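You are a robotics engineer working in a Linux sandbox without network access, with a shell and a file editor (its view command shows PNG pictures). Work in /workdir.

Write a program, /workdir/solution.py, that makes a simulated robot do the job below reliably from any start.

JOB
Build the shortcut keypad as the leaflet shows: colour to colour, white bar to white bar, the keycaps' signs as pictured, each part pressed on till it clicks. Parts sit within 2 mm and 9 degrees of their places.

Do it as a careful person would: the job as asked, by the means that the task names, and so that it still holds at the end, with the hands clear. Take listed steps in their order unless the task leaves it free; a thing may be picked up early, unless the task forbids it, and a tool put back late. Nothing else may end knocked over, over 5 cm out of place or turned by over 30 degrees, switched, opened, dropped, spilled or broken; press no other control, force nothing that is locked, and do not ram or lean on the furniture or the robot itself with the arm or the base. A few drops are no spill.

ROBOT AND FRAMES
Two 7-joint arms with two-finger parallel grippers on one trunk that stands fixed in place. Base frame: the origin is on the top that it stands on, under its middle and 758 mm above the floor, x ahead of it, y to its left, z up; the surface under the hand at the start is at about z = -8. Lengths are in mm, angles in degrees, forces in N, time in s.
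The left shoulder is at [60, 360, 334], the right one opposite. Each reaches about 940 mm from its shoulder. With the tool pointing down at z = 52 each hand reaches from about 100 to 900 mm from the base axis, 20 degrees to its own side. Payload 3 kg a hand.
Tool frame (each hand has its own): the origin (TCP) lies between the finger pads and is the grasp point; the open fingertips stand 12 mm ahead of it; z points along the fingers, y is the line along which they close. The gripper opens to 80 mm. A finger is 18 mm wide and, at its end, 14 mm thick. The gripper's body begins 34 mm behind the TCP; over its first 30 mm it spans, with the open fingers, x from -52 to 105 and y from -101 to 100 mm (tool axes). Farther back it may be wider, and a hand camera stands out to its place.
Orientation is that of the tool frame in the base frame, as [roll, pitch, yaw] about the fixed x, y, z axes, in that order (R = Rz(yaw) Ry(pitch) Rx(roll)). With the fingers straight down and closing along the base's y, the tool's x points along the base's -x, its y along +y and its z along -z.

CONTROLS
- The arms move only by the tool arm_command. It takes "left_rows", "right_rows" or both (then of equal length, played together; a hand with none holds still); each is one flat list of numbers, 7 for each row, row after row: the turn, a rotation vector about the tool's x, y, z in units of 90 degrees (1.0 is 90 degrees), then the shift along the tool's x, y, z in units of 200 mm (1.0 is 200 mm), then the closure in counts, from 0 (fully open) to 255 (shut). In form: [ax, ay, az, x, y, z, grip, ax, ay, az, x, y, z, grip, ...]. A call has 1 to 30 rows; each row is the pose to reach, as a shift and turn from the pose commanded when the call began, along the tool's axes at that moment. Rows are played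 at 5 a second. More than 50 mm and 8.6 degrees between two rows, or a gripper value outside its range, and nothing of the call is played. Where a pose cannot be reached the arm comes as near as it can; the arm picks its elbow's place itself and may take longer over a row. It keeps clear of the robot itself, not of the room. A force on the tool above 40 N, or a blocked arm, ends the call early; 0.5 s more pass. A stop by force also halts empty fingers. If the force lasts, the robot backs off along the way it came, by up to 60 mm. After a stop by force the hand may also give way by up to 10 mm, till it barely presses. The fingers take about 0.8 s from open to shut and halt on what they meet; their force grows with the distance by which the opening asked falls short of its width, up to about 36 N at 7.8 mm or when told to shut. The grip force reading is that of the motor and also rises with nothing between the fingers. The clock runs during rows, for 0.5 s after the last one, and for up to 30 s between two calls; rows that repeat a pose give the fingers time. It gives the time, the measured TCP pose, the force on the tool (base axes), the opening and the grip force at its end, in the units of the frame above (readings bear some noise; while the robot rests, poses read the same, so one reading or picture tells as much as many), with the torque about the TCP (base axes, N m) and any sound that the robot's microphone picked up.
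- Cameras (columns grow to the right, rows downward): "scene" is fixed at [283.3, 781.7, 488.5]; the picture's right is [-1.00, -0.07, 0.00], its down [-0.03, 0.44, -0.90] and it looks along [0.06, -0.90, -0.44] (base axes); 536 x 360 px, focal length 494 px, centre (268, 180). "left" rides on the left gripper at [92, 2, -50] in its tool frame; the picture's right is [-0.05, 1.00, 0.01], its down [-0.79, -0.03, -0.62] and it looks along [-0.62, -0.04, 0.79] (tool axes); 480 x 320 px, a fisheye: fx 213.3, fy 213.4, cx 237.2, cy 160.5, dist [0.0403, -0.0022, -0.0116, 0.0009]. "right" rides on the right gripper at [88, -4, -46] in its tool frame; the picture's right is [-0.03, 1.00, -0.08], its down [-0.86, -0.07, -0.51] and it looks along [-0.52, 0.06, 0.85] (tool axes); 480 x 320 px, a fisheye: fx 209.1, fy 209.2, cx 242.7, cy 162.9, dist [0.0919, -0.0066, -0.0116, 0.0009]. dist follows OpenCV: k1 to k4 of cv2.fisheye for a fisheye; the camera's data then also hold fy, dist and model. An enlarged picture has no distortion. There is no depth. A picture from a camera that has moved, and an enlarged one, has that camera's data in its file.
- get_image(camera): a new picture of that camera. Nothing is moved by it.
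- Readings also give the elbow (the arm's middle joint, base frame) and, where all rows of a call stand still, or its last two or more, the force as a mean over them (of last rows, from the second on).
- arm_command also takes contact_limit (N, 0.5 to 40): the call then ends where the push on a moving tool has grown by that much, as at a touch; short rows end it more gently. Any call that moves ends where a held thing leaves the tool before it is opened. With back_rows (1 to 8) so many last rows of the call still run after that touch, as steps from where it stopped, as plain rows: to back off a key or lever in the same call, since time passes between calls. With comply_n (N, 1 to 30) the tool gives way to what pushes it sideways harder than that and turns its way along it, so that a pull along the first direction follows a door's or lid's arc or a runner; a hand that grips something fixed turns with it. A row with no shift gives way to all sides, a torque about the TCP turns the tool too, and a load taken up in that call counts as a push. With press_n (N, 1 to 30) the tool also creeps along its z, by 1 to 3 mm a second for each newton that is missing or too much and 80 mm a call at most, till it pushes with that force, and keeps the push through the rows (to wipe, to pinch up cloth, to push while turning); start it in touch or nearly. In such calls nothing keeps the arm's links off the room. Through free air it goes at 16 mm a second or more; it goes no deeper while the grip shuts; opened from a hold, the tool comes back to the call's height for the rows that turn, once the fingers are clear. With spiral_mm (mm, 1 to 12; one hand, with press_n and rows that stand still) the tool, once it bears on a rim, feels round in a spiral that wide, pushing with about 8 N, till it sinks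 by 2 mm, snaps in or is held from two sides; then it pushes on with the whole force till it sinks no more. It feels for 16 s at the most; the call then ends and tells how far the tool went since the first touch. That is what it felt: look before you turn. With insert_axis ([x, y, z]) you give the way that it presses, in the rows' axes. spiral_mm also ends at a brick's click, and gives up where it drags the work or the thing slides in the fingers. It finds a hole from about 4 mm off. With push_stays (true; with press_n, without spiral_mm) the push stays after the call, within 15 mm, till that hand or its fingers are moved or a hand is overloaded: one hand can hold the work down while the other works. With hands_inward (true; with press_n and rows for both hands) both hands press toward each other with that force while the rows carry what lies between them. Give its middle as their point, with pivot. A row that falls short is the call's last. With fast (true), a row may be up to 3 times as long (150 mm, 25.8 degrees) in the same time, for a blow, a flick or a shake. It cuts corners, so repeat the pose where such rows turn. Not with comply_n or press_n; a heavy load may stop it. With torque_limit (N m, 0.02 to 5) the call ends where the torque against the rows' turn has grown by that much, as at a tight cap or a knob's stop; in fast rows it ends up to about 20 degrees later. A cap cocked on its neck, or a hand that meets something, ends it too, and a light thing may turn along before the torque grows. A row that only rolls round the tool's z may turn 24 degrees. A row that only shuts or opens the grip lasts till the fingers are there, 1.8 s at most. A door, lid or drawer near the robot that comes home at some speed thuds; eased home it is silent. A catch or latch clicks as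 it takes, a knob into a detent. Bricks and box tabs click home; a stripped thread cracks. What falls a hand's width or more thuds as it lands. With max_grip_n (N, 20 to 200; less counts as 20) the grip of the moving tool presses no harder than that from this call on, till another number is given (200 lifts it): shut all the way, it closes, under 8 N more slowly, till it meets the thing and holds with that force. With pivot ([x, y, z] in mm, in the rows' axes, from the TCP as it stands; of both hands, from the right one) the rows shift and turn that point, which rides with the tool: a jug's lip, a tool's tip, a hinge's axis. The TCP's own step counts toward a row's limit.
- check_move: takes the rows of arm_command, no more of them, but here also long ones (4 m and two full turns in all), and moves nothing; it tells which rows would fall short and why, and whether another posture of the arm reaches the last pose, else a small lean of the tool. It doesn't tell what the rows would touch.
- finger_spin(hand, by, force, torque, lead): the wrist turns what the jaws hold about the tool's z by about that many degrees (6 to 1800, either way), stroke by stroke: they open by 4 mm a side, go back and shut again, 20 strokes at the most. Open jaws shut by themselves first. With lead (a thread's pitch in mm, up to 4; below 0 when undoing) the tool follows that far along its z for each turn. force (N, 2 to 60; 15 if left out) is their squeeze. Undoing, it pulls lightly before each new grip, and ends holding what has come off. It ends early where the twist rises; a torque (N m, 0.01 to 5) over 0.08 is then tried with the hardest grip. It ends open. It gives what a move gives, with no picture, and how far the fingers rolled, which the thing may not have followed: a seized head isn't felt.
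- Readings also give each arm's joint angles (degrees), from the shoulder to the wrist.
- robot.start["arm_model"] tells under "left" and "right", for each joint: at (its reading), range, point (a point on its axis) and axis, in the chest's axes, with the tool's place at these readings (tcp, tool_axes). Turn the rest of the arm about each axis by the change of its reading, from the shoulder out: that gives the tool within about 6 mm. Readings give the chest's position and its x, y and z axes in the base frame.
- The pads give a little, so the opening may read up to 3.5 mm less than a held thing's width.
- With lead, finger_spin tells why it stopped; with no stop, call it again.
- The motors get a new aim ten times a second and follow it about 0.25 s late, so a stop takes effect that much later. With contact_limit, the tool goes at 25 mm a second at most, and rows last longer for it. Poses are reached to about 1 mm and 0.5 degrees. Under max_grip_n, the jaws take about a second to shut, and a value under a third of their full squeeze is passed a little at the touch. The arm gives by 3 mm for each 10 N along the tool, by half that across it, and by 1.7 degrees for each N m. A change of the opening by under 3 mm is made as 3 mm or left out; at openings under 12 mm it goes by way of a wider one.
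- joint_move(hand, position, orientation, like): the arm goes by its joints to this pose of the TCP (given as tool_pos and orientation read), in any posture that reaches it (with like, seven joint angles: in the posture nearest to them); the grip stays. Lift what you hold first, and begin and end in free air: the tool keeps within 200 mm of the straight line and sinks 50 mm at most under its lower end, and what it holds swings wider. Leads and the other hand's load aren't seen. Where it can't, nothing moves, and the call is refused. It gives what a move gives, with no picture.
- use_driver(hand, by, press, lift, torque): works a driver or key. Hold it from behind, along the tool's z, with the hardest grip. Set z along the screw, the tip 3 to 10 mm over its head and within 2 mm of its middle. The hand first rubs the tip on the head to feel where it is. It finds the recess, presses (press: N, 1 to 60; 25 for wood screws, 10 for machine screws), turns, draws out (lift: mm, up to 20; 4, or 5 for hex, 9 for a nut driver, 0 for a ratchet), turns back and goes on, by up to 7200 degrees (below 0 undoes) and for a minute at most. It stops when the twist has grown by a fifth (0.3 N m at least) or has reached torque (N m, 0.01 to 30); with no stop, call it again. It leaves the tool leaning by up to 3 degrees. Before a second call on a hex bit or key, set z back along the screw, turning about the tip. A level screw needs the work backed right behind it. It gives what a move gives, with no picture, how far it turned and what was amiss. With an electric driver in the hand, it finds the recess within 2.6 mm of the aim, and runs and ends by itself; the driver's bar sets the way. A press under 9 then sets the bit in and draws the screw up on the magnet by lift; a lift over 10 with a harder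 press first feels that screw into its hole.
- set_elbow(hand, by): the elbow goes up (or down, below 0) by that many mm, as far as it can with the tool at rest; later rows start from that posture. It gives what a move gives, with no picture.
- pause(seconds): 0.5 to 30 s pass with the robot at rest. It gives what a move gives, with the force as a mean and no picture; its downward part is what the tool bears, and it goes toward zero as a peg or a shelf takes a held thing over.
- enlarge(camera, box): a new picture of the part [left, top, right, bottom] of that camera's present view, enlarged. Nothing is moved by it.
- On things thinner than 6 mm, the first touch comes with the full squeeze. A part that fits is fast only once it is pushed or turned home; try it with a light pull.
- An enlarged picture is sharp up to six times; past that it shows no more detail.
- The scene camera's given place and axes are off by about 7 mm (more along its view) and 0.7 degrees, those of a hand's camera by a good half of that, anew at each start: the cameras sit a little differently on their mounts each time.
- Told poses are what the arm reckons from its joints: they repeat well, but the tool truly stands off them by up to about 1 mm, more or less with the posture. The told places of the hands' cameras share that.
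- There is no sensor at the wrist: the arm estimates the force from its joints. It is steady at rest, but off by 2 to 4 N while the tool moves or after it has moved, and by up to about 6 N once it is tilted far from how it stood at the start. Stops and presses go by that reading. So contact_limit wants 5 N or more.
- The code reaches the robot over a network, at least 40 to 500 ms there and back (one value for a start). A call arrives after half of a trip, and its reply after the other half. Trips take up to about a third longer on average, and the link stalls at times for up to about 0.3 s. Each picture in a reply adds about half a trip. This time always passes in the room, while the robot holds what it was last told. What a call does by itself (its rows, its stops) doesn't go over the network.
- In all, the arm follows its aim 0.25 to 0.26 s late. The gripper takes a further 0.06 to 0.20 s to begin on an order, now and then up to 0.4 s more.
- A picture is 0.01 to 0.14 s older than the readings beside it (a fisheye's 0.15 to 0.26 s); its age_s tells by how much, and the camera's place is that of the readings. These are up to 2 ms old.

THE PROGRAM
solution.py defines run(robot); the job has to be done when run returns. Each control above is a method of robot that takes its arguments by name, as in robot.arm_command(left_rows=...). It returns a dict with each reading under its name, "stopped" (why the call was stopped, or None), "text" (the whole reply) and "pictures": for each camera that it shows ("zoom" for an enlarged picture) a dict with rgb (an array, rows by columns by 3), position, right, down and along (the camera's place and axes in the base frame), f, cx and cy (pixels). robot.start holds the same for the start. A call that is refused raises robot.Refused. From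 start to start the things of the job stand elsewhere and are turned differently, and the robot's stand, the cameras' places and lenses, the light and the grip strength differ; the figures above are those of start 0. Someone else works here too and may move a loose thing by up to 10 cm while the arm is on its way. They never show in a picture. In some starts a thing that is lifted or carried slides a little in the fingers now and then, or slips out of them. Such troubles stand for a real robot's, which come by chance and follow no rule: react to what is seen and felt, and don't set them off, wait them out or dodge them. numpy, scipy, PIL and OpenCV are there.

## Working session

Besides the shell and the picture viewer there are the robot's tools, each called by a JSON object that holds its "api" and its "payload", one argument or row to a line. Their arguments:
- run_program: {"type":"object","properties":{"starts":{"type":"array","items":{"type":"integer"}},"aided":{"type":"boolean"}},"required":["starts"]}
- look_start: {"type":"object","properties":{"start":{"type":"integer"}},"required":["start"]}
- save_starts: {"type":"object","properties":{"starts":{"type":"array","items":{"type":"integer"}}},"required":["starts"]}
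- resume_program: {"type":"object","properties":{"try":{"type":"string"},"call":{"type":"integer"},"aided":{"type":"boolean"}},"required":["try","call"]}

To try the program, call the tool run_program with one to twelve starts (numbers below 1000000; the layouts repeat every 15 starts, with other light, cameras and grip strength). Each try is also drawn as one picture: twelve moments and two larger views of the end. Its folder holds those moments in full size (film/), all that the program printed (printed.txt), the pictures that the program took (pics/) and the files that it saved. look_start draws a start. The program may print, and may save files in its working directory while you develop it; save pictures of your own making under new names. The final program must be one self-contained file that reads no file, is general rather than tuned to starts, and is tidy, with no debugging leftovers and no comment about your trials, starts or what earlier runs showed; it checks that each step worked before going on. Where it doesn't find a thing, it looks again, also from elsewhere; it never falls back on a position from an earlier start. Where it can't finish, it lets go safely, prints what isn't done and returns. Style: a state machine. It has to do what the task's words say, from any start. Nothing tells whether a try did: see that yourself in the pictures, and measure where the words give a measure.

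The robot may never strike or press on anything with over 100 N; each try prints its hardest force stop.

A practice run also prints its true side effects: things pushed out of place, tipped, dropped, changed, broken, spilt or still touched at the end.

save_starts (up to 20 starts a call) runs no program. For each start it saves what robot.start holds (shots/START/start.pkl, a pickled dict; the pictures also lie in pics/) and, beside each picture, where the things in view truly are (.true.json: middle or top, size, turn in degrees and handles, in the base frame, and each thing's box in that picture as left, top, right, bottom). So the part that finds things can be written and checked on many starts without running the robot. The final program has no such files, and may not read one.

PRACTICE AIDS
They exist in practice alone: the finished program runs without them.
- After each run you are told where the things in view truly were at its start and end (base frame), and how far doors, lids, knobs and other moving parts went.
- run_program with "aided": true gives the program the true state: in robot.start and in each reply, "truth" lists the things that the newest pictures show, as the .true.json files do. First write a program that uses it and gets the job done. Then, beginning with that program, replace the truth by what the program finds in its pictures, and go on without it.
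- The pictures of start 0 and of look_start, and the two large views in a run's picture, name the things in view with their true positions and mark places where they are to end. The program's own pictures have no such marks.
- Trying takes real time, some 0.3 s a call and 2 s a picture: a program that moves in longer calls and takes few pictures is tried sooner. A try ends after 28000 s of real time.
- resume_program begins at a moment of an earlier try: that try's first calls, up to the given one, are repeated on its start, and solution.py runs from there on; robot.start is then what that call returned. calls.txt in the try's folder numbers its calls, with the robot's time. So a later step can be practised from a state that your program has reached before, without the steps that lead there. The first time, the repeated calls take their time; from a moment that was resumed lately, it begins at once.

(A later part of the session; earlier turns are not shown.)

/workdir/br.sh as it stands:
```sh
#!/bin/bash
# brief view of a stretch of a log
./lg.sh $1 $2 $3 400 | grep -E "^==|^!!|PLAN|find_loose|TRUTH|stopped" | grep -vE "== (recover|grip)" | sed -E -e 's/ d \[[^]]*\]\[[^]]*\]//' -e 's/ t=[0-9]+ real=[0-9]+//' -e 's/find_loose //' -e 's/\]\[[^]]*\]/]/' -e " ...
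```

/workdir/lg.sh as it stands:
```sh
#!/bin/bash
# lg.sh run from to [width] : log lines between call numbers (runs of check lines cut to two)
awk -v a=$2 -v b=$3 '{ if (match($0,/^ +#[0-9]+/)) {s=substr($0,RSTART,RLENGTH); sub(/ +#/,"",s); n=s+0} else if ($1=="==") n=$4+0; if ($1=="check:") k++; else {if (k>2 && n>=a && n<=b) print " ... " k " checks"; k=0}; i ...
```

View /workdir/v/a.png

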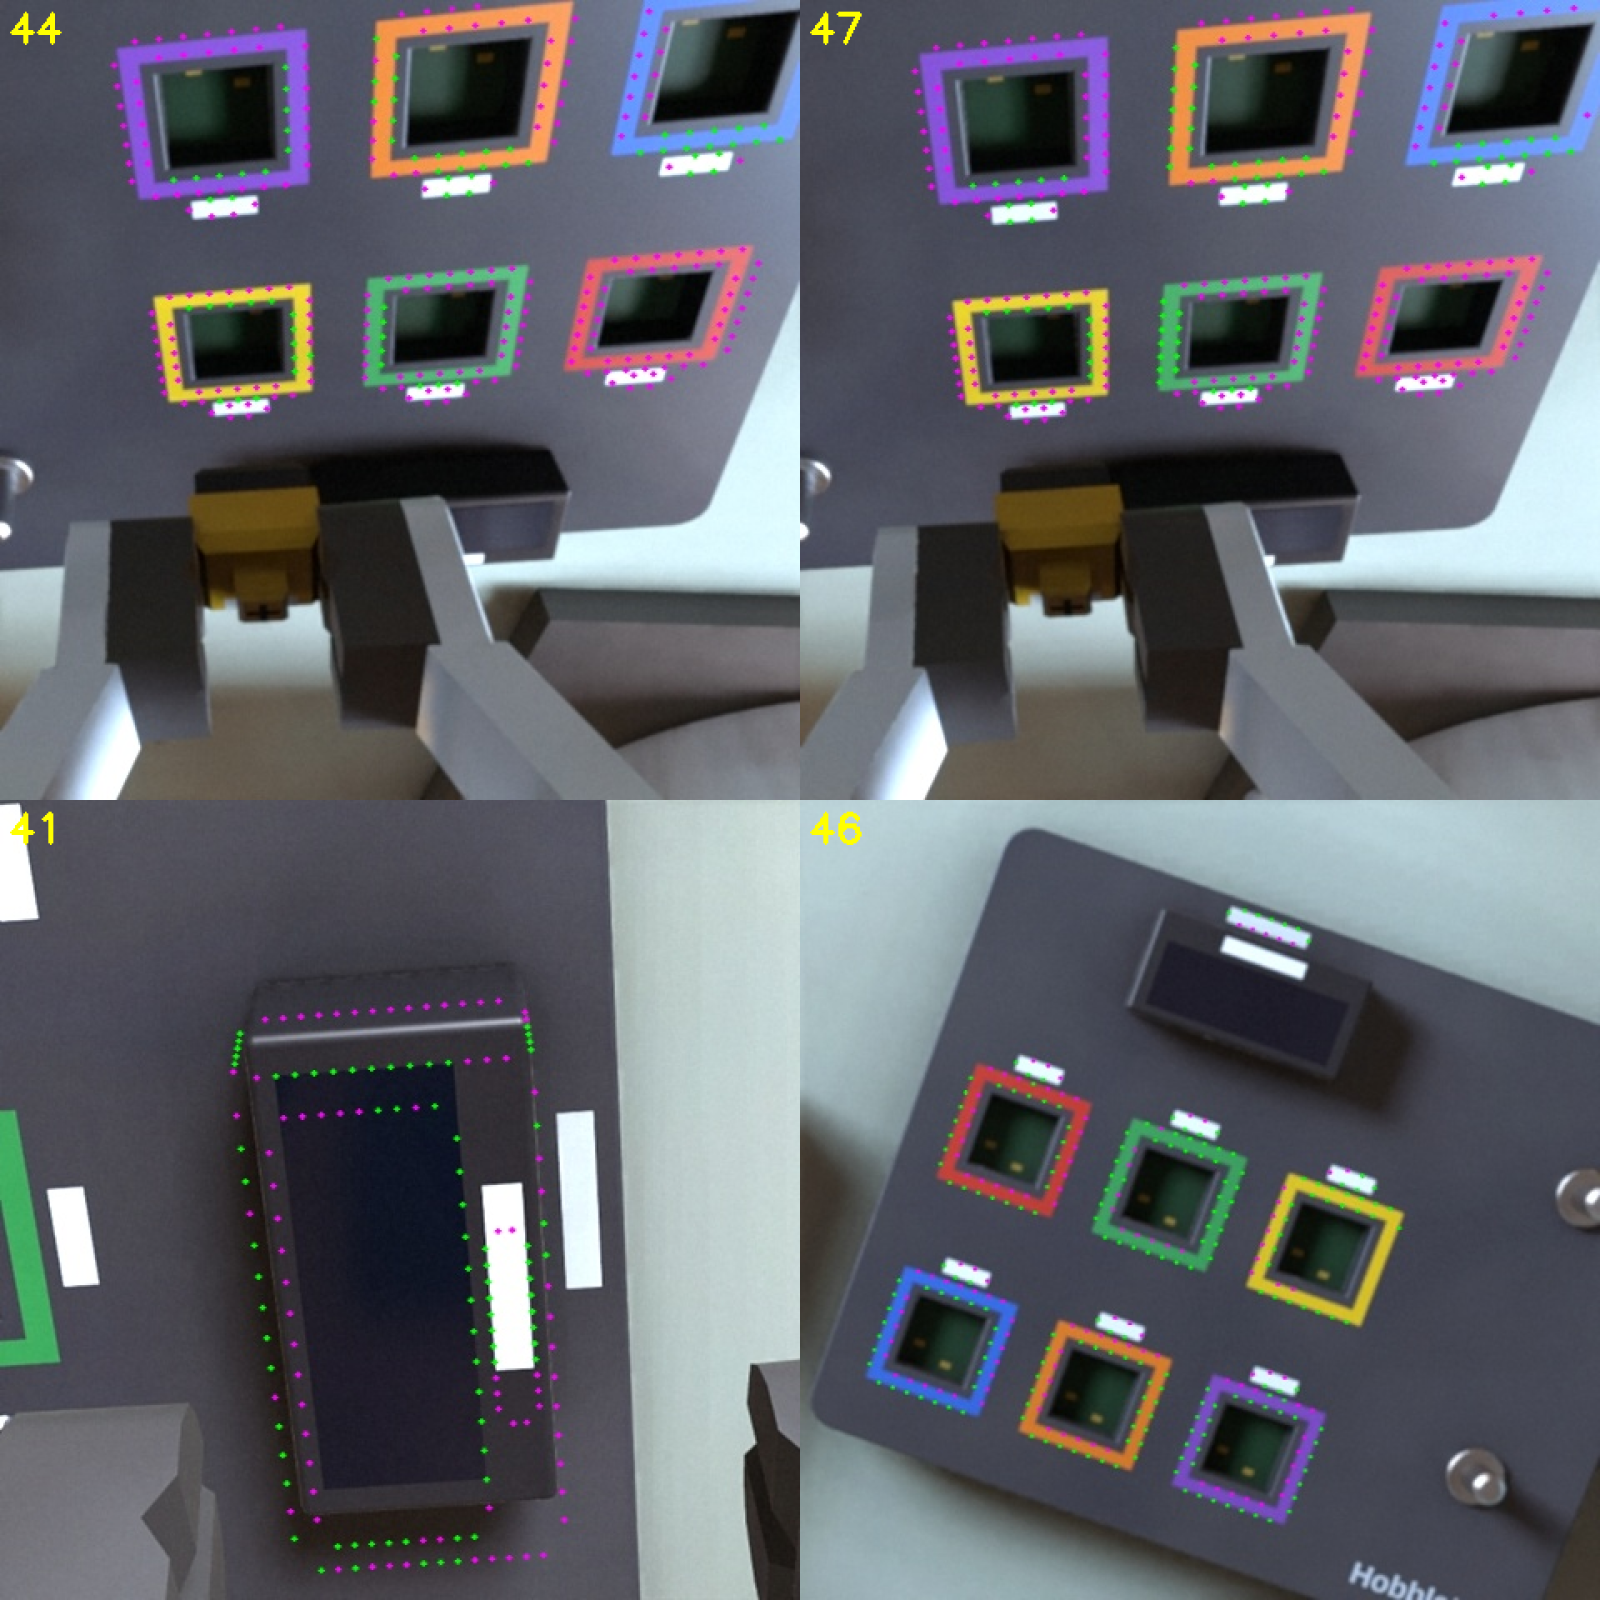

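```bash
cd /workdir && ./lg.sh 059_start183 28 80 170 | grep -v "settle\|find_loose" | head -60; grep -h -E "TOUCH" runs/05[0239]_*/log.txt | awk '{printf "%s ", $2}'; echo;  ./lg.sh 059_start183 176 200 170 | grep "^ #"; grep -n "class Mount" -A14 src/d_fit.py
```

```text
 #30 6r [344.2, -260.6, 386.1] Fz 0.6 gap 79.9 
== calibrate call 31 t=37 real=66 right 
 #34 11r [237.2, -160.0, 173.8] Fz 1.2 gap 79.9 
 #35 joint_move [ 1 -61 66 174 63 63 43] [-199.1, -287.9, 519.0] 
 find v9 case q=0.52 [ 261.32 -207.37 16.85][-0.2 -0.4 99.9] d [-22.59 -12.11 -23.32][-0.4 -0.1 0.1] 
 #39 10r [272.2, -192.7, 92.0] Fz 0.2 gap 79.9 
 find v10 case q=0.61 [ 261.68 -205.99 17.03][-0.1 -0.2 99.8] d [ 0.95 -10.38 -14.98][-0.2 -0.1 -0.2] 
 #43 11r [256.9, -171.8, 197.4] Fz 0.7 gap 79.9 
 #44 joint_move [ 48 -21 0 160 -8 65 -12] [35.0, -387.9, 658.0] 
 find v11 case q=0.67 [ 262.38 -203.15 17.4 ][ 0.4 0.1 99.8] d [ 5.12 -5.26 -31.63][ 0.3 -0.2 -0. ] 
 #48 9r [240.8, -179.2, 95.5] Fz 0.0 gap 79.9 
 find v12 case q=0.72 [ 259.63 -203.57 16.32][ 0.1 -0.3 99.7] d [ 6.11 2.55 -19.36][-0.1 -0.3 -0.1] 
 check (row 2: the arm would meet the robot's body; short by 6.0 mm and 10.0 degrees; another posture of the arm reaches the last pose)
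 check (row 2: the arm would meet the robot's body; short by 6.0 mm and 10.0 degrees; another posture of the arm reaches the last pose)
 ... 8 checks
 CAL 4 [-0.22 -2.96 3.12][ 0.2 0.1 -0.5] 0.9992672582576315 12.484206781159902
== touch call 58 t=64 real=95 right 
 #59 2r [240.7, -179.3, 95.4] Fz -0.1 gap 0.0 
 #61 7r [270.1, -158.6, 34.4] Fz -1.0 gap 0.0 
 #62 joint_move [ 60 12 -2 167 56 0 -88] [135.7, -232.0, 625.1] 
 #63 7r [270.4, -158.8, 32.3] Fz 0.2 gap 0.0 
 #64 7r [270.3, -158.8, 30.1] Fz 0.8 gap 0.0 
 #65 7r [270.2, -158.8, 28.0] Fz 0.7 gap 0.0 
 #66 7r [270.5, -158.7, 26.2] Fz 0.0 gap 0.0 
 #67 7r [270.2, -158.8, 24.5] Fz 1.8 gap 0.0 
 #68 7r [270.1, -158.8, 24.5] Fz 10.7 gap 0.0 
 TOUCH 0.32 12.8
 #69 4r [269.8, -158.5, 55.4] Fz -1.2 gap 0.0 
== survey call 69 t=86 real=114 right 
 #72 6r [312.8, -118.0, 108.0] Fz -0.7 gap 0.0 
 #73 joint_move [ 49 -3 -6 165 -2 18 -45] [108.1, -317.9, 654.0] 
 #76 15r [409.8, -340.7, 304.5] Fz 0.1 gap 79.9 
 find v13 board q=0.96 [ 379.81 -391.26 17.72][ 0. 0. 100.1] d [1.22 7.09 1.33][ 0. 0. -0.8] 
 PART display True [ 448.3 -468.17 16.4 ][ 0. 0. 100.5]
 PART yellow switch True [ 336.45 -411.58 16.4 ][ -0. -0. -157.5]
 PART green switch True [ 371.81 -309.6 16.4 ][ 0. 0. 130.5]
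 PART red switch True [ 309.23 -315.12 16.4 ][0. 0. 4.6]
 PART purple switch True [ 434.97 -342.49 16.4 ][ -0. -0. -159.]
 PART orange switch True [ 333.53 -441.49 16.4 ][ 0. 0. 87.4]
 PART blue switch True [ 326.12 -371.34 16.4 ][ 0. 0. -46.1]
 PART yellow keycap True [ 430.91 -291.03 16.4 ][ 0. 0. -45.]
 PART green keycap True [ 452.36 -411.85 16.4 ][ 0. 0. -76.7]
 PART red keycap True [ 418.6 -396.84 16.4 ][ 0. 0. 37.4]
 PART purple keycap True [ 380.65 -375.93 16.4 ][ 0. 0. 10.2]
 PART orange keycap True [ 371.5 -344.25 16.4 ][ 0. 0. -2.1]
 PART blue keycap True [ 386.94 -432.09 16.4 ][ 0. 0. -47.7]
 PART knob True [ 340.55 -475.79 16.4 ][0. 0. 0.]
 PART knob True [ 406.68 -478.99 16.4 ][0. 0. 0.]
-0.19 0.77 -0.32 -0.06 -0.55 0.27 -0.16 0.68 -0.34 0.04 0.06 1.47 1.73 0.52 -0.66 -0.39 -0.71 -0.45 -0.32 0.62 -0.26 -0.18 -0.52 0.97 -0.49 -0.07 0.25 -0.68 0.42 0.72 0.24 -1.99 -0.88 0.23 0.06 -0.24 -0.7 -0.14 0.1 -0.15 -0.16 1.27 1.12 1.14 -0.22 -0.58 -0.28 -0.28 0.96 1.67 -0.15 -1.79 0.16 0.32 1.29 
 #176 3r [220.6, -211.9, 35.2] Fz 1.6 gap 18.7 
 #177 3r [219.8, -210.9, 35.2] Fz 2.2 gap 18.7 
 #178 6r [219.7, -211.1, 30.2] Fz 2.3 gap 18.7 
 #179 3r [219.7, -211.4, 29.1] Fz 1.8 gap 18.7 
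 #180 3r [219.7, -211.7, 28.7] Fz 3.7 gap 18.7 
 #181 3r [220.0, -211.4, 28.7] Fz 7.4 gap 18.7 
 #182 3r [220.1, -211.8, 28.7] Fz 5.8 gap 18.7 
 #183 2r [220.0, -211.8, 28.7] Fz 1.0 gap 28.8 
 #184 4r [220.3, -210.6, 56.3] Fz -1.3 gap 28.8 
 #187 3r [217.3, -219.1, 43.7] Fz 1.0 gap 0.0 
 #188 2r [217.1, -219.1, 43.9] Fz 1.0 gap 0.0 
 #189 10r [216.4, -219.2, 35.9] Fz 7.6 gap 0.0 
 #190 4r [216.4, -219.1, 35.8] Fz 11.1 gap 0.0 
 #191 4r [216.4, -219.1, 35.7] Fz 15.7 gap 0.0 
 #192 4r [216.3, -219.1, 35.6] Fz 19.9 gap 0.0 
 #193 4r [216.1, -218.7, 34.8] Fz 21.9 gap 0.0 ['heard: snap'] 
 #194 8r [216.2, -218.8, 34.8] Fz 10.6 gap 0.0 
 #195 4r [216.2, -218.8, 34.9] Fz 6.0 gap 0.0 
 #196 3r [216.3, -218.7, 34.9] Fz 2.9 gap 0.0 
 #197 3r [217.0, -218.8, 58.0] Fz 2.1 gap 0.0 
 #198 2r [217.1, -218.8, 58.0] Fz 2.1 gap 29.9 
14:class Mount:
15-    """Where a hand's camera sits on the tool: as told, and as calibrated."""
16-
17-    def __init__(self, told):
18-        self.told = told
19-        self.true = told.copy()
20-        self.calibrated = False
21-
22-
23-class View:
24-    """An enlarged, and so undistorted, picture of a hand's camera."""
25-
26-    def __init__(self, picture, mount, gap):
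27-        self.rgb = np.ascontiguousarray(picture["rgb"], np.uint8)
28-        self.f = picture["f"]
```

```bash
cd /workdir && ./br.sh 059_start183 271 345 170 | cut -c1-190 | head -50; ./br.sh 059_start173 540 620 170 | cut -c1-190 | head -120
```

```text
== find_case call 271 right yellow switch
== survey call 280 right yellow switch
 v54 yellow switch q=0.76 [ 426 -242 -7.72] hue 0.01 tilt 0 under -20
== approach call 289 right yellow switch
 PLAN cost 24 right yaw None rest [ 353 -406 16 ] grasp 0/-12 twist -88 radius 380 hand 2 fingers [19 0.54]
 v55 yellow switch q=0.93 [ 426 -244 -7.72] hue 0.01 tilt 0 under -20
 v56 yellow switch q=0.97 [ 425 -244 -7.72] hue 0.01 tilt 0 under -20
 #300 19r {'contact_limit': 8} [421, -242, 26] Fz 0.4 gap 19 ['stopped in row 12 (right hand): the force on the tool changed by as much as was asked; the commanded pose n
!! Setback in grip: the way down to the yellow switch is blocked
!! Setback in choose: there is no safe way to take the yellow switch
== map_room call 302 right yellow switch
== survey call 319 right yellow switch
 v62 yellow switch q=0.78 [ 426 -244 -7.72] hue 0.00 tilt 0 under -20
== approach call 324 right yellow switch
 PLAN cost 42 right yaw None rest [ 353 -406 16 ] grasp -0/-12 twist -88 radius 380 hand 1 fingers [19 -1.15]
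 v63 yellow switch q=0.92 [ 426 -244 -7.72] hue 0.00 tilt 0 under -20
== approach call 328 right yellow switch
 PLAN cost 48 right yaw None rest [ 353 -406 16 ] grasp 0/-12 twist -88 radius 380 hand 1 fingers [19 -1.53]
 v64 yellow switch q=0.93 [ 426 -244 -7.72] hue 0.01 tilt 0 under -20
 v65 yellow switch q=0.97 [ 425 -244 -7.72] hue 0.01 tilt 0 under -20
 #339 19r {'contact_limit': 8} [420, -243, 27] Fz 1.9 gap 19 ['stopped in row 11 (right hand): the force on the tool changed by as much as was asked; the commanded pose n
!! Setback in grip: the way down to the yellow switch is blocked
== finish call 339 right yellow switch
!! Not fitted: yellow switch, green switch, red switch, purple switch, orange switch, blue switch, yellow keycap, green keycap, red keycap, purple keycap, orange keycap, 
 v141 knob q=0.91 [356 -82 15 ] hue 0.00 tilt 0 under 3.5
 v142 knob q=0.88 [356 -82 15 ] hue 0.00 tilt 0 under 3.5
== carry call 550 left knob
 #552 10r [368, 90, 56] Fz -0.2 gap 14 ['stopped in row 6 (left hand): the held thing left the tool; the commanded pose is now the measured one'] [ 38 14 3 153 -2 12 34]
!! Setback in carry: stopped in row 6 (left hand): the held thing left the tool; the commanded pose is now the measured one
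== survey call 553 left knob
 v144 knob q=0.54 [526 13 2.55] hue 0.00 tilt 88 under -19
 v145 knob q=0.17 [303 47 22] hue 0.36 tilt 88 under -0.3
 v146 knob q=0.37 [493 136 2.55] hue 0.00 tilt 88 under -19
 v145 knob q=0.47 [362 33 -7.38] hue 0.00 tilt 0 under -19
 v144 knob q=0.39 [460 -15 2.55] hue 0.00 tilt 88 under -19
 v145 knob q=0.17 [303 47 22] hue 0.36 tilt 88 under -0.3
 v145 knob q=0.06 [299 45 12 ] hue 0.36 tilt 0 under -0.3
 v145 knob q=0.20 [301 40 22] hue 0.36 tilt 89 under -0.3
!! Setback in choose: there is no safe way to take the knob
== survey call 561 left knob
 v148 knob q=0.44 [525 16 2.55] hue 0.00 tilt 88 under -19
 v149 knob q=0.45 [307 56 22] hue 0.00 tilt 0 under 9.8
 v150 knob q=0.45 [492 136 2.55] hue 0.00 tilt 88 under -19
 v151 knob q=0.36 [288 70 22] hue 0.00 tilt 88 under -0.3
 v148 knob q=0.44 [460 -14 2.55] hue 0.00 tilt 88 under -19
 v152 knob q=0.43 [358 42 2.54] hue 0.00 tilt 87 under -19
 v153 knob q=0.09 [291 46 32] hue 0.37 tilt 88 under 9.8
 v149 knob q=0.42 [328 84 12 ] hue 0.00 tilt 0 under -0.3
== approach call 571 left knob
 PLAN cost 0.1 left yaw 120 rest None grasp 30/0 twist -54 radius 391 hand 68 fingers [26 2.35]
 v154 knob q=0.57 [304 54 12 ] hue 0.00 tilt 0 under -0.3
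== approach call 575 left knob
 PLAN cost 27 left yaw 300 rest None grasp 30/12 twist 126 radius 392 hand 60 fingers [23 -1.46]
 v155 knob q=0.54 [304 62 22] hue 0.00 tilt 88 under -0.3
== approach call 579 left knob
 PLAN cost 38 left yaw None rest [ 307 -131 24] grasp -28/-19 twist -52 radius 391 hand 99 fingers [26 -0.48]
 v156 knob q=0.55 [304 54 15 ] hue 0.00 tilt 0 under 3.5
!! Setback in approach: the knob is not where it was
== survey call 584 left knob
 v158 knob q=0.02 [300 46 22] hue 0.41 tilt 88 under -0.3
 v158 knob q=0.08 [292 45 32] hue 0.41 tilt 88 under 9.8
 v159 knob q=0.44 [359 31 22] hue 0.00 tilt 88 under -0.3
 v158 knob q=0.64 [317 102 22] hue 0.00 tilt 88 under -0.3
 v160 knob q=0.43 [266 122 22] hue 0.00 tilt 88 under -0.3
 v161 knob q=0.49 [318 138 12 ] hue 0.00 tilt 0 under -0.3
 v158 knob q=0.19 [292 129 22] hue 0.36 tilt 88 under -0.3
 v162 knob q=0.36 [ 471 -106 -7.38] hue 0.00 tilt 0 under -19
== approach call 593 left knob
 PLAN cost 25 left yaw None rest [ 247 -154 25] grasp -0/-0 twist -72 radius 373 hand 44 fingers [19 0.28]
 v163 knob q=0.47 [301 97 22] hue 0.11 tilt 88 under -0.3
!! Setback in approach: the knob is not where it was
== survey call 598 left knob
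 v165 knob q=0.26 [296 48 27] hue 0.35 tilt 180 under -0.3
 v165 knob q=0.20 [300 46 22] hue 0.35 tilt 88 under -0.3
 v165 knob q=0.20 [304 47 22] hue 0.35 tilt 88 under -0.3
 v165 knob q=0.39 [323 82 22] hue 0.00 tilt 0 under 9.8
 v166 knob q=0.43 [266 121 22] hue 0.00 tilt 88 under -0.3
 v166 knob q=0.37 [293 148 34] hue 0.03 tilt 89 under 11
 v165 knob q=0.43 [359 30 17] hue 0.00 tilt 88 under -4.8
 v166 knob q=0.47 [318 140 12] hue 0.00 tilt 0 under -0.3
== approach call 604 left knob
 PLAN cost 1.8 left yaw 300 rest None grasp 30/12 twist 115 radius 341 hand 64 fingers [23 1.44]
 v167 knob q=0.56 [300 133 32] hue 0.00 tilt 88 under 9.8
== approach call 608 left knob
 PLAN cost 5.3 left yaw None rest [ 305 -125 20 ] grasp 0/76 twist -75 radius 336 hand 61 fingers [28 8.02]
 v168 knob q=0.24 [309 135 34 ] hue 0.40 tilt 109 under 7.7
!! Setback in approach: the knob is not where it was
== finish call 612 left knob
!! Not fitted: knob, knob
```

View /workdir/runs/059_start173/film.png

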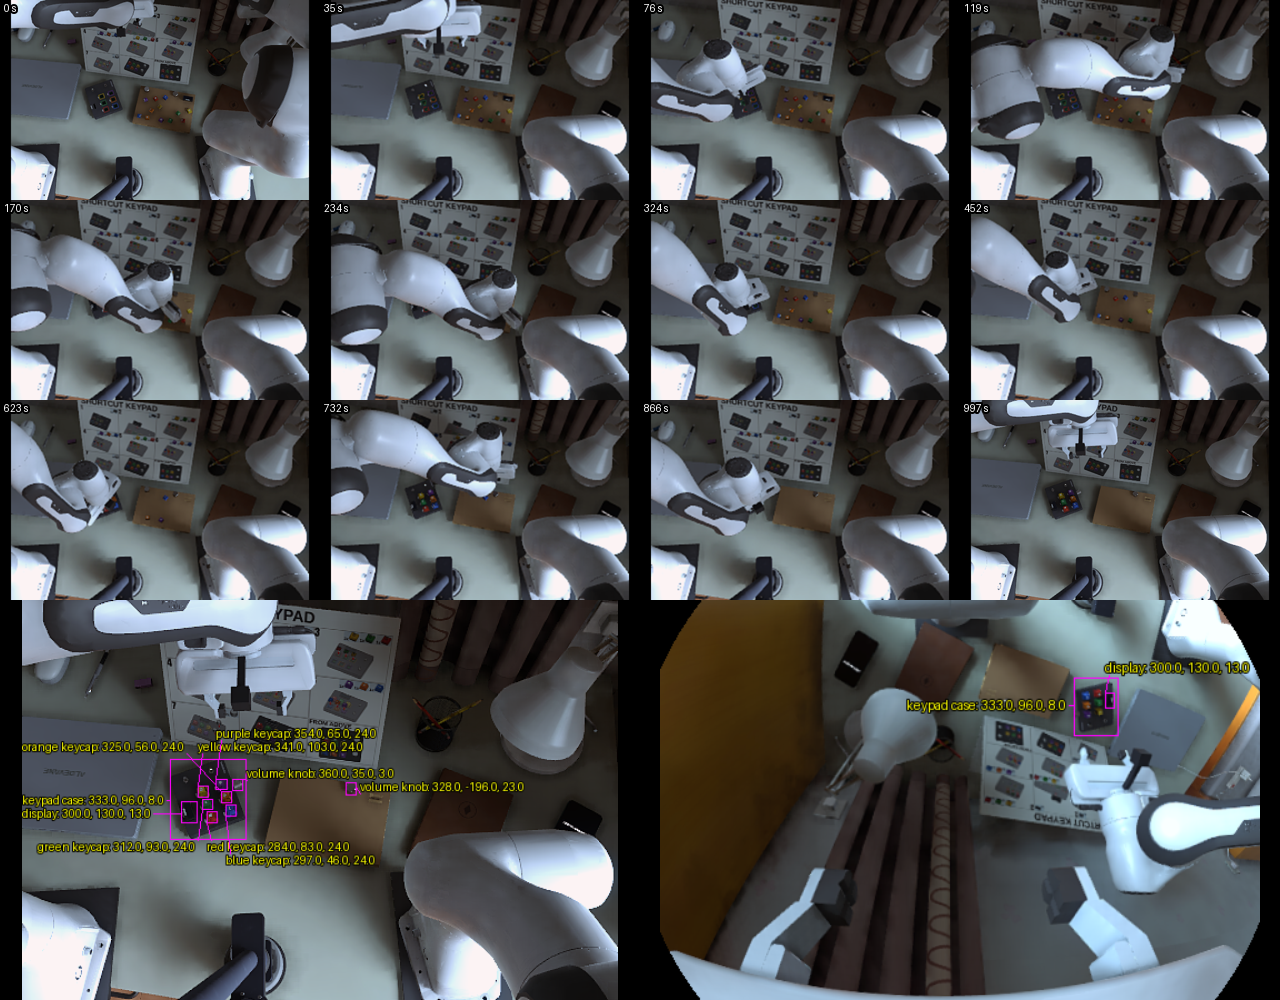

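```bash
cd /workdir && python t35.py 059_start173 3 560 -143 -145 -152 -159 -165 -154; cat src/e_spot.py; sed -n '/^def knob_shape/,/^def /p;/^class Part/,$p' src/c_kit.py; cat t36.py
```

```text
# ---------------------------------------------------------------- spotting things from far

def blurred(image, sigma):
    return cv2.GaussianBlur(image, (0, 0), sigma)


class TopView:
    """A view redrawn as seen from straight above, true to size at the height z."""

    GRAIN = 2.0

    def __init__(self, view, z):
        middle = view.on_level(view.size / 2, z)[:2]
        corners = view.on_level(view.size * oblong(1, 1, 0, 0.5, 0.5)[:, :2], z)[:, :2].clip(middle - 350, middle + 350)
        x, y = np.meshgrid(*(np.arange(low, high, self.GRAIN) for low, high in zip(corners.min(0), corners.max(0))))
        self.places = np.dstack([x, y, np.full_like(x, z)])
        pixels = view.project(self.places).astype(np.float32)
        smooth = blurred(view.log, 0.4 * self.GRAIN * view.f / (view.camera[2, 3] - z))
        self.log = cv2.remap(smooth, pixels, None, cv2.INTER_LINEAR, borderMode=cv2.BORDER_REPLICATE)
        self.chroma = self.log @ CHROMA - np.median(view.log @ CHROMA, axis=(0, 1)).clip(-0.12, 0.08)
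        self.valid = view.shows(pixels)

    def moved(self, image, offset):
        """At each place, what the image holds this far (mm) from it."""
        warp = np.c_[np.eye(2), -np.rint(offset[:2] / self.GRAIN)]
        return cv2.warpAffine(image, warp, image.shape[1::-1], flags=cv2.INTER_NEAREST, borderMode=cv2.BORDER_REPLICATE)

    def peaks(self, score, least):
        score = (score * self.valid).astype(np.float32)
        return list(zip(*np.nonzero((score >= cv2.dilate(score, np.ones((15, 15)))) & (score > least))))

    def ring(self, radius):
        """At each place, how much of an edge runs round it at this radius."""
        edges = edge_maps(self.log, [None])[0]
        return np.mean([self.moved(edge, offset) for edge, offset in zip(edges, disc(radius, 0, sides=16))], 0)

    def cases(self):
        """(score, pose) wherever the six colours lie as on the case."""
        wanted = np.array([unit(chroma_of(colour)) for colour in SOCKETS])
        wanted = ((wanted - wanted.mean(0)) / norm(wanted - wanted.mean(0))).astype(np.float32)
        chroma, yaws, scores = blurred(self.chroma, 6 / self.GRAIN), range(0, 360, 5), []
        for yaw in yaws:
            seen = np.array([self.moved(chroma, apply(upright((0, 0, 0), yaw), (*xy, 0))) for xy in SOCKETS.values()])
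            seen -= seen.mean(0)
            scores.append(np.einsum("kijc,kc->ij", seen, wanted) / np.sqrt(np.einsum("kijc,kijc->ij", seen, seen) + 0.02))
        best, which = np.max(scores, 0), np.argmax(scores, 0)
        return [(best[at], upright(self.places[at], yaws[which[at]])) for at in self.peaks(best, 0.55)]

    def parts(self, part):
        """(score, pose) wherever a patch of the part's colour and size stands out."""
        chroma = blurred(self.chroma, 3 / self.GRAIN)
        log = blurred(self.log - 0.85 * self.log.mean(2, keepdims=True), 2.5 / self.GRAIN)
        likeness = grey = np.exp(-(norm(chroma - (-0.03, -0.06), axis=2) / 0.3) ** 2)
        if part.colour:
            paint = chroma_of(part.colour)
            likeness = np.exp(-(chroma @ (unit(paint)[::-1] * (1, -1)) / 0.17) ** 2)
            likeness *= np.clip(chroma @ paint / (0.8 * paint @ paint), 0, 1) ** 2
        if part.kind == "switch":  # a tipped one may show little but its dark base
            brightness = blurred(self.log.mean(2), 3 / self.GRAIN)
            likeness = np.maximum(likeness, grey * np.clip(blurred(brightness, 10 / self.GRAIN) - brightness, 0, 0.3))
        steps = [norm(self.moved(log, offset) - log, axis=2) for offset in disc(part.extent[0] / 2 + 6, 0, sides=12)]
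        apart = np.sort(steps, axis=0)[:8].mean(0)
        apart /= apart + 0.25
        if part.round:  # a fallen one may have the desk's colour, but has no other edges near it
            hub, rim, beyond = (self.ring(radius) for radius in (4, part.extent[0] / 2, part.extent[0]))
            apart = np.maximum((apart + rim - hub) / 2, rim - 1.5 * beyond)
        score = likeness * apart
        return [(score[at], frame(self.places[at])) for at in self.peaks(score, 0.08)]


def densest(spots, near):
    """The middle of the strongest cluster of (score, pose); those far from the point near count less."""
    places = np.array([near] + [pose[:3, 3] for _, pose in spots])
    weights = np.array([0.01] + [score for score, _ in spots]) / (1 + (norm(places - near, axis=1) / 350) ** 4)
    middle = places[((norm(places[:, None] - places, axis=2) < 110) @ weights ** 2).argmax()]
    for _ in range(2):
        middle = np.average(places, 0, weights * (norm(places - middle, axis=1) < 125))
    return middle


def stereo_points(views):
    """Points on the edges of whatever stands about, by matching views from different places."""
    greys, masks = [], []
    for view in views:
        grey = blurred(view.log.mean(2), 0.8)
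        greys.append(grey - blurred(grey, 3))
        mask = np.ones(grey.shape, np.uint8)
        corners = view.pixels(apply(inv(view.mount.true), finger_shape(view.gap).corners))
        for finger in np.split(corners.clip(-5000, 5000).astype(np.int32), 2):
            cv2.fillConvexPoly(mask, cv2.convexHull(finger), 0)
        masks.append(cv2.erode(mask, np.ones((15, 15))))
    clouds = []
    for view, grey, mask in zip(views, greys, masks):
        texture, eye = blurred(grey ** 2, 2.5), view.camera[2, 3]
        heights = eye - 1 / np.linspace(1 / (eye + 50), 1 / (0.35 * eye), 200)
        square, costs = view.size / 2 + oblong(100, 100, 0)[:, :2], []
        for z in heights:
            misfits = []
            for other, other_grey, other_mask in zip(views, greys, masks):
                if other is not view:
                    warp = cv2.getPerspectiveTransform(np.float32(other.project(view.on_level(square, z))), np.float32(square))
                    seen = cv2.warpPerspective(np.where(other_mask, other_grey, 3), warp, grey.shape[::-1], borderValue=3)
                    misfits.append(np.minimum(blurred((seen - grey) ** 2, 2.5) / (texture + 1e-6), 1))
            costs.append(np.uint8(255 * (np.sum(misfits, 0) - np.max(misfits, 0)) / (len(misfits) - 1)))
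        rows, columns = np.nonzero((mask > 0) & (texture > 0.007 ** 2))
        costs = np.array([cost[rows, columns] for cost in costs]).T
        best = costs.argmin(1)
        rival = np.where(abs(np.arange(len(heights)) - best[:, None]) > 4, costs, 255).min(1)
        sure = (costs.min(1) < 64) & (costs.min(1) < 0.4 * rival)
        clouds.append(view.on_level(np.c_[columns, rows][sure], heights[best[sure], None]))
    points = np.vstack(clouds)
    witnesses = sum(cKDTree(cloud).query(points)[0] < 4 for cloud in clouds if len(cloud))
    return np.unique(np.rint(points[witnesses >= 2] / 3), axis=0) * 3
def knob_shape():
    shape = Shape(1.5)
    shape.solid([disc(10.2, 0), disc(10.2, 14.71), disc(9.37, 15.52)], creases=True)
    shape.mark(disc(3.05, 0, sides=16)[::-1], ("black", "dark"))
    return shape


def display_shape():
class Part(Thing):
    """seat: its foot's place in the case's frame; period: the turn after which it looks the same;
    hold: the fingertips' height over its foot; tip: how far past its middle a leaning pad's lower corner lies;
    travel: how far it goes in from the first possible touch; entry: how far, once it is surely past the rim."""

    def __init__(self, kind, colour, shape, seat, period, hold, tip, travel):
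        super().__init__(f"{colour} {kind}" if colour else kind, shape)
        self.kind, self.colour = kind, colour
        self.seat, self.period, self.hold, self.tip = np.array(seat), period, hold, tip
        self.travel, self.entry = travel, 0.88 * travel - 0.8
        self.round = period < 90
        self.seated = False
        girth = norm(shape.corners[:, :2], axis=1)
        self.waist = shape.corners[girth > girth.max() - 0.1].mean(0)
        self.expected = None
        self.lying, self.leaning = self.attitudes(LYING_TILTS[kind]), self.attitudes(LEANING_TILTS)

    def attitudes(self, tilts):
        """The ways in which the part can be turned at these tilts."""
        return [upright((0, 0, 0), yaw) @ spun(frame(turn=(tilt, 0, 0)), roll) for tilt in tilts
                for roll in range(0, self.period if tilt < 180 else 1, 90) for yaw in range(0, 360, 12)]

    @property
    def tipped(self):
        return tilt_of(self.pose) > TIPPED


def leaflet_steps():
    """The parts in the leaflet's order: display, switches and keycaps row by row, knobs."""
    periods = {"green": 360, "yellow": 180, "blue": 180}
    return ([Part("display", None, display_shape(), (*SLOT, -6.1), 360, 7.6, 7.5, 5.8)]
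            + [Part("switch", c, switch_shape(c), (*xy, -4.9), 360, 6.4, 5, 4.6) for c, xy in SOCKETS.items()]
            + [Part("keycap", c, cap_shape(c), (*xy, 6.8), periods.get(c, 90), 1.2, 0.8, 3.5) for c, xy in SOCKETS.items()]
            + [Part("knob", None, knob_shape(), (*xy, 2.45), 30, 7.0, 8.8, 10.3) for xy in SHAFTS])
exec(open('ld.py').read())
from multiprocessing import Pool
cv2.setNumThreads(1)
r=Run(sys.argv[1]); lo,hi=int(sys.argv[2]),int(sys.argv[3])
def work(e):
    b,t=r.bench(e); v=r.view(e['view']); B=[x for x in r.log if x['name']=='board']
    if B: b.board.pose=B[0]['pose']
    t0=time.time(); p,q=b.find_loose(v,t,e['guess'],t.extent[0]/2+2 if e['state']=='survey' else 18)
    return f"v{e['view']} {e['name']} was q{e['q']:.2f} t{tilt_of(e['pose']):.0f} u{b.underside(t,e['pose'])-b.level:.1f} | q{q:.2f} f{b.flaws(v,t,p):.2f} t{tilt_of(p):.0f} u{b.underside(t,p)-b.level:.1f} {b.points(p,t.middle)} {time.time()-t0:.1f}s"
print('\n'.join(Pool(2).map(work,[e for e in r.log if lo<=e['view']<=hi and e['index']>=0 and e['state'] in('survey','approach')])))
```

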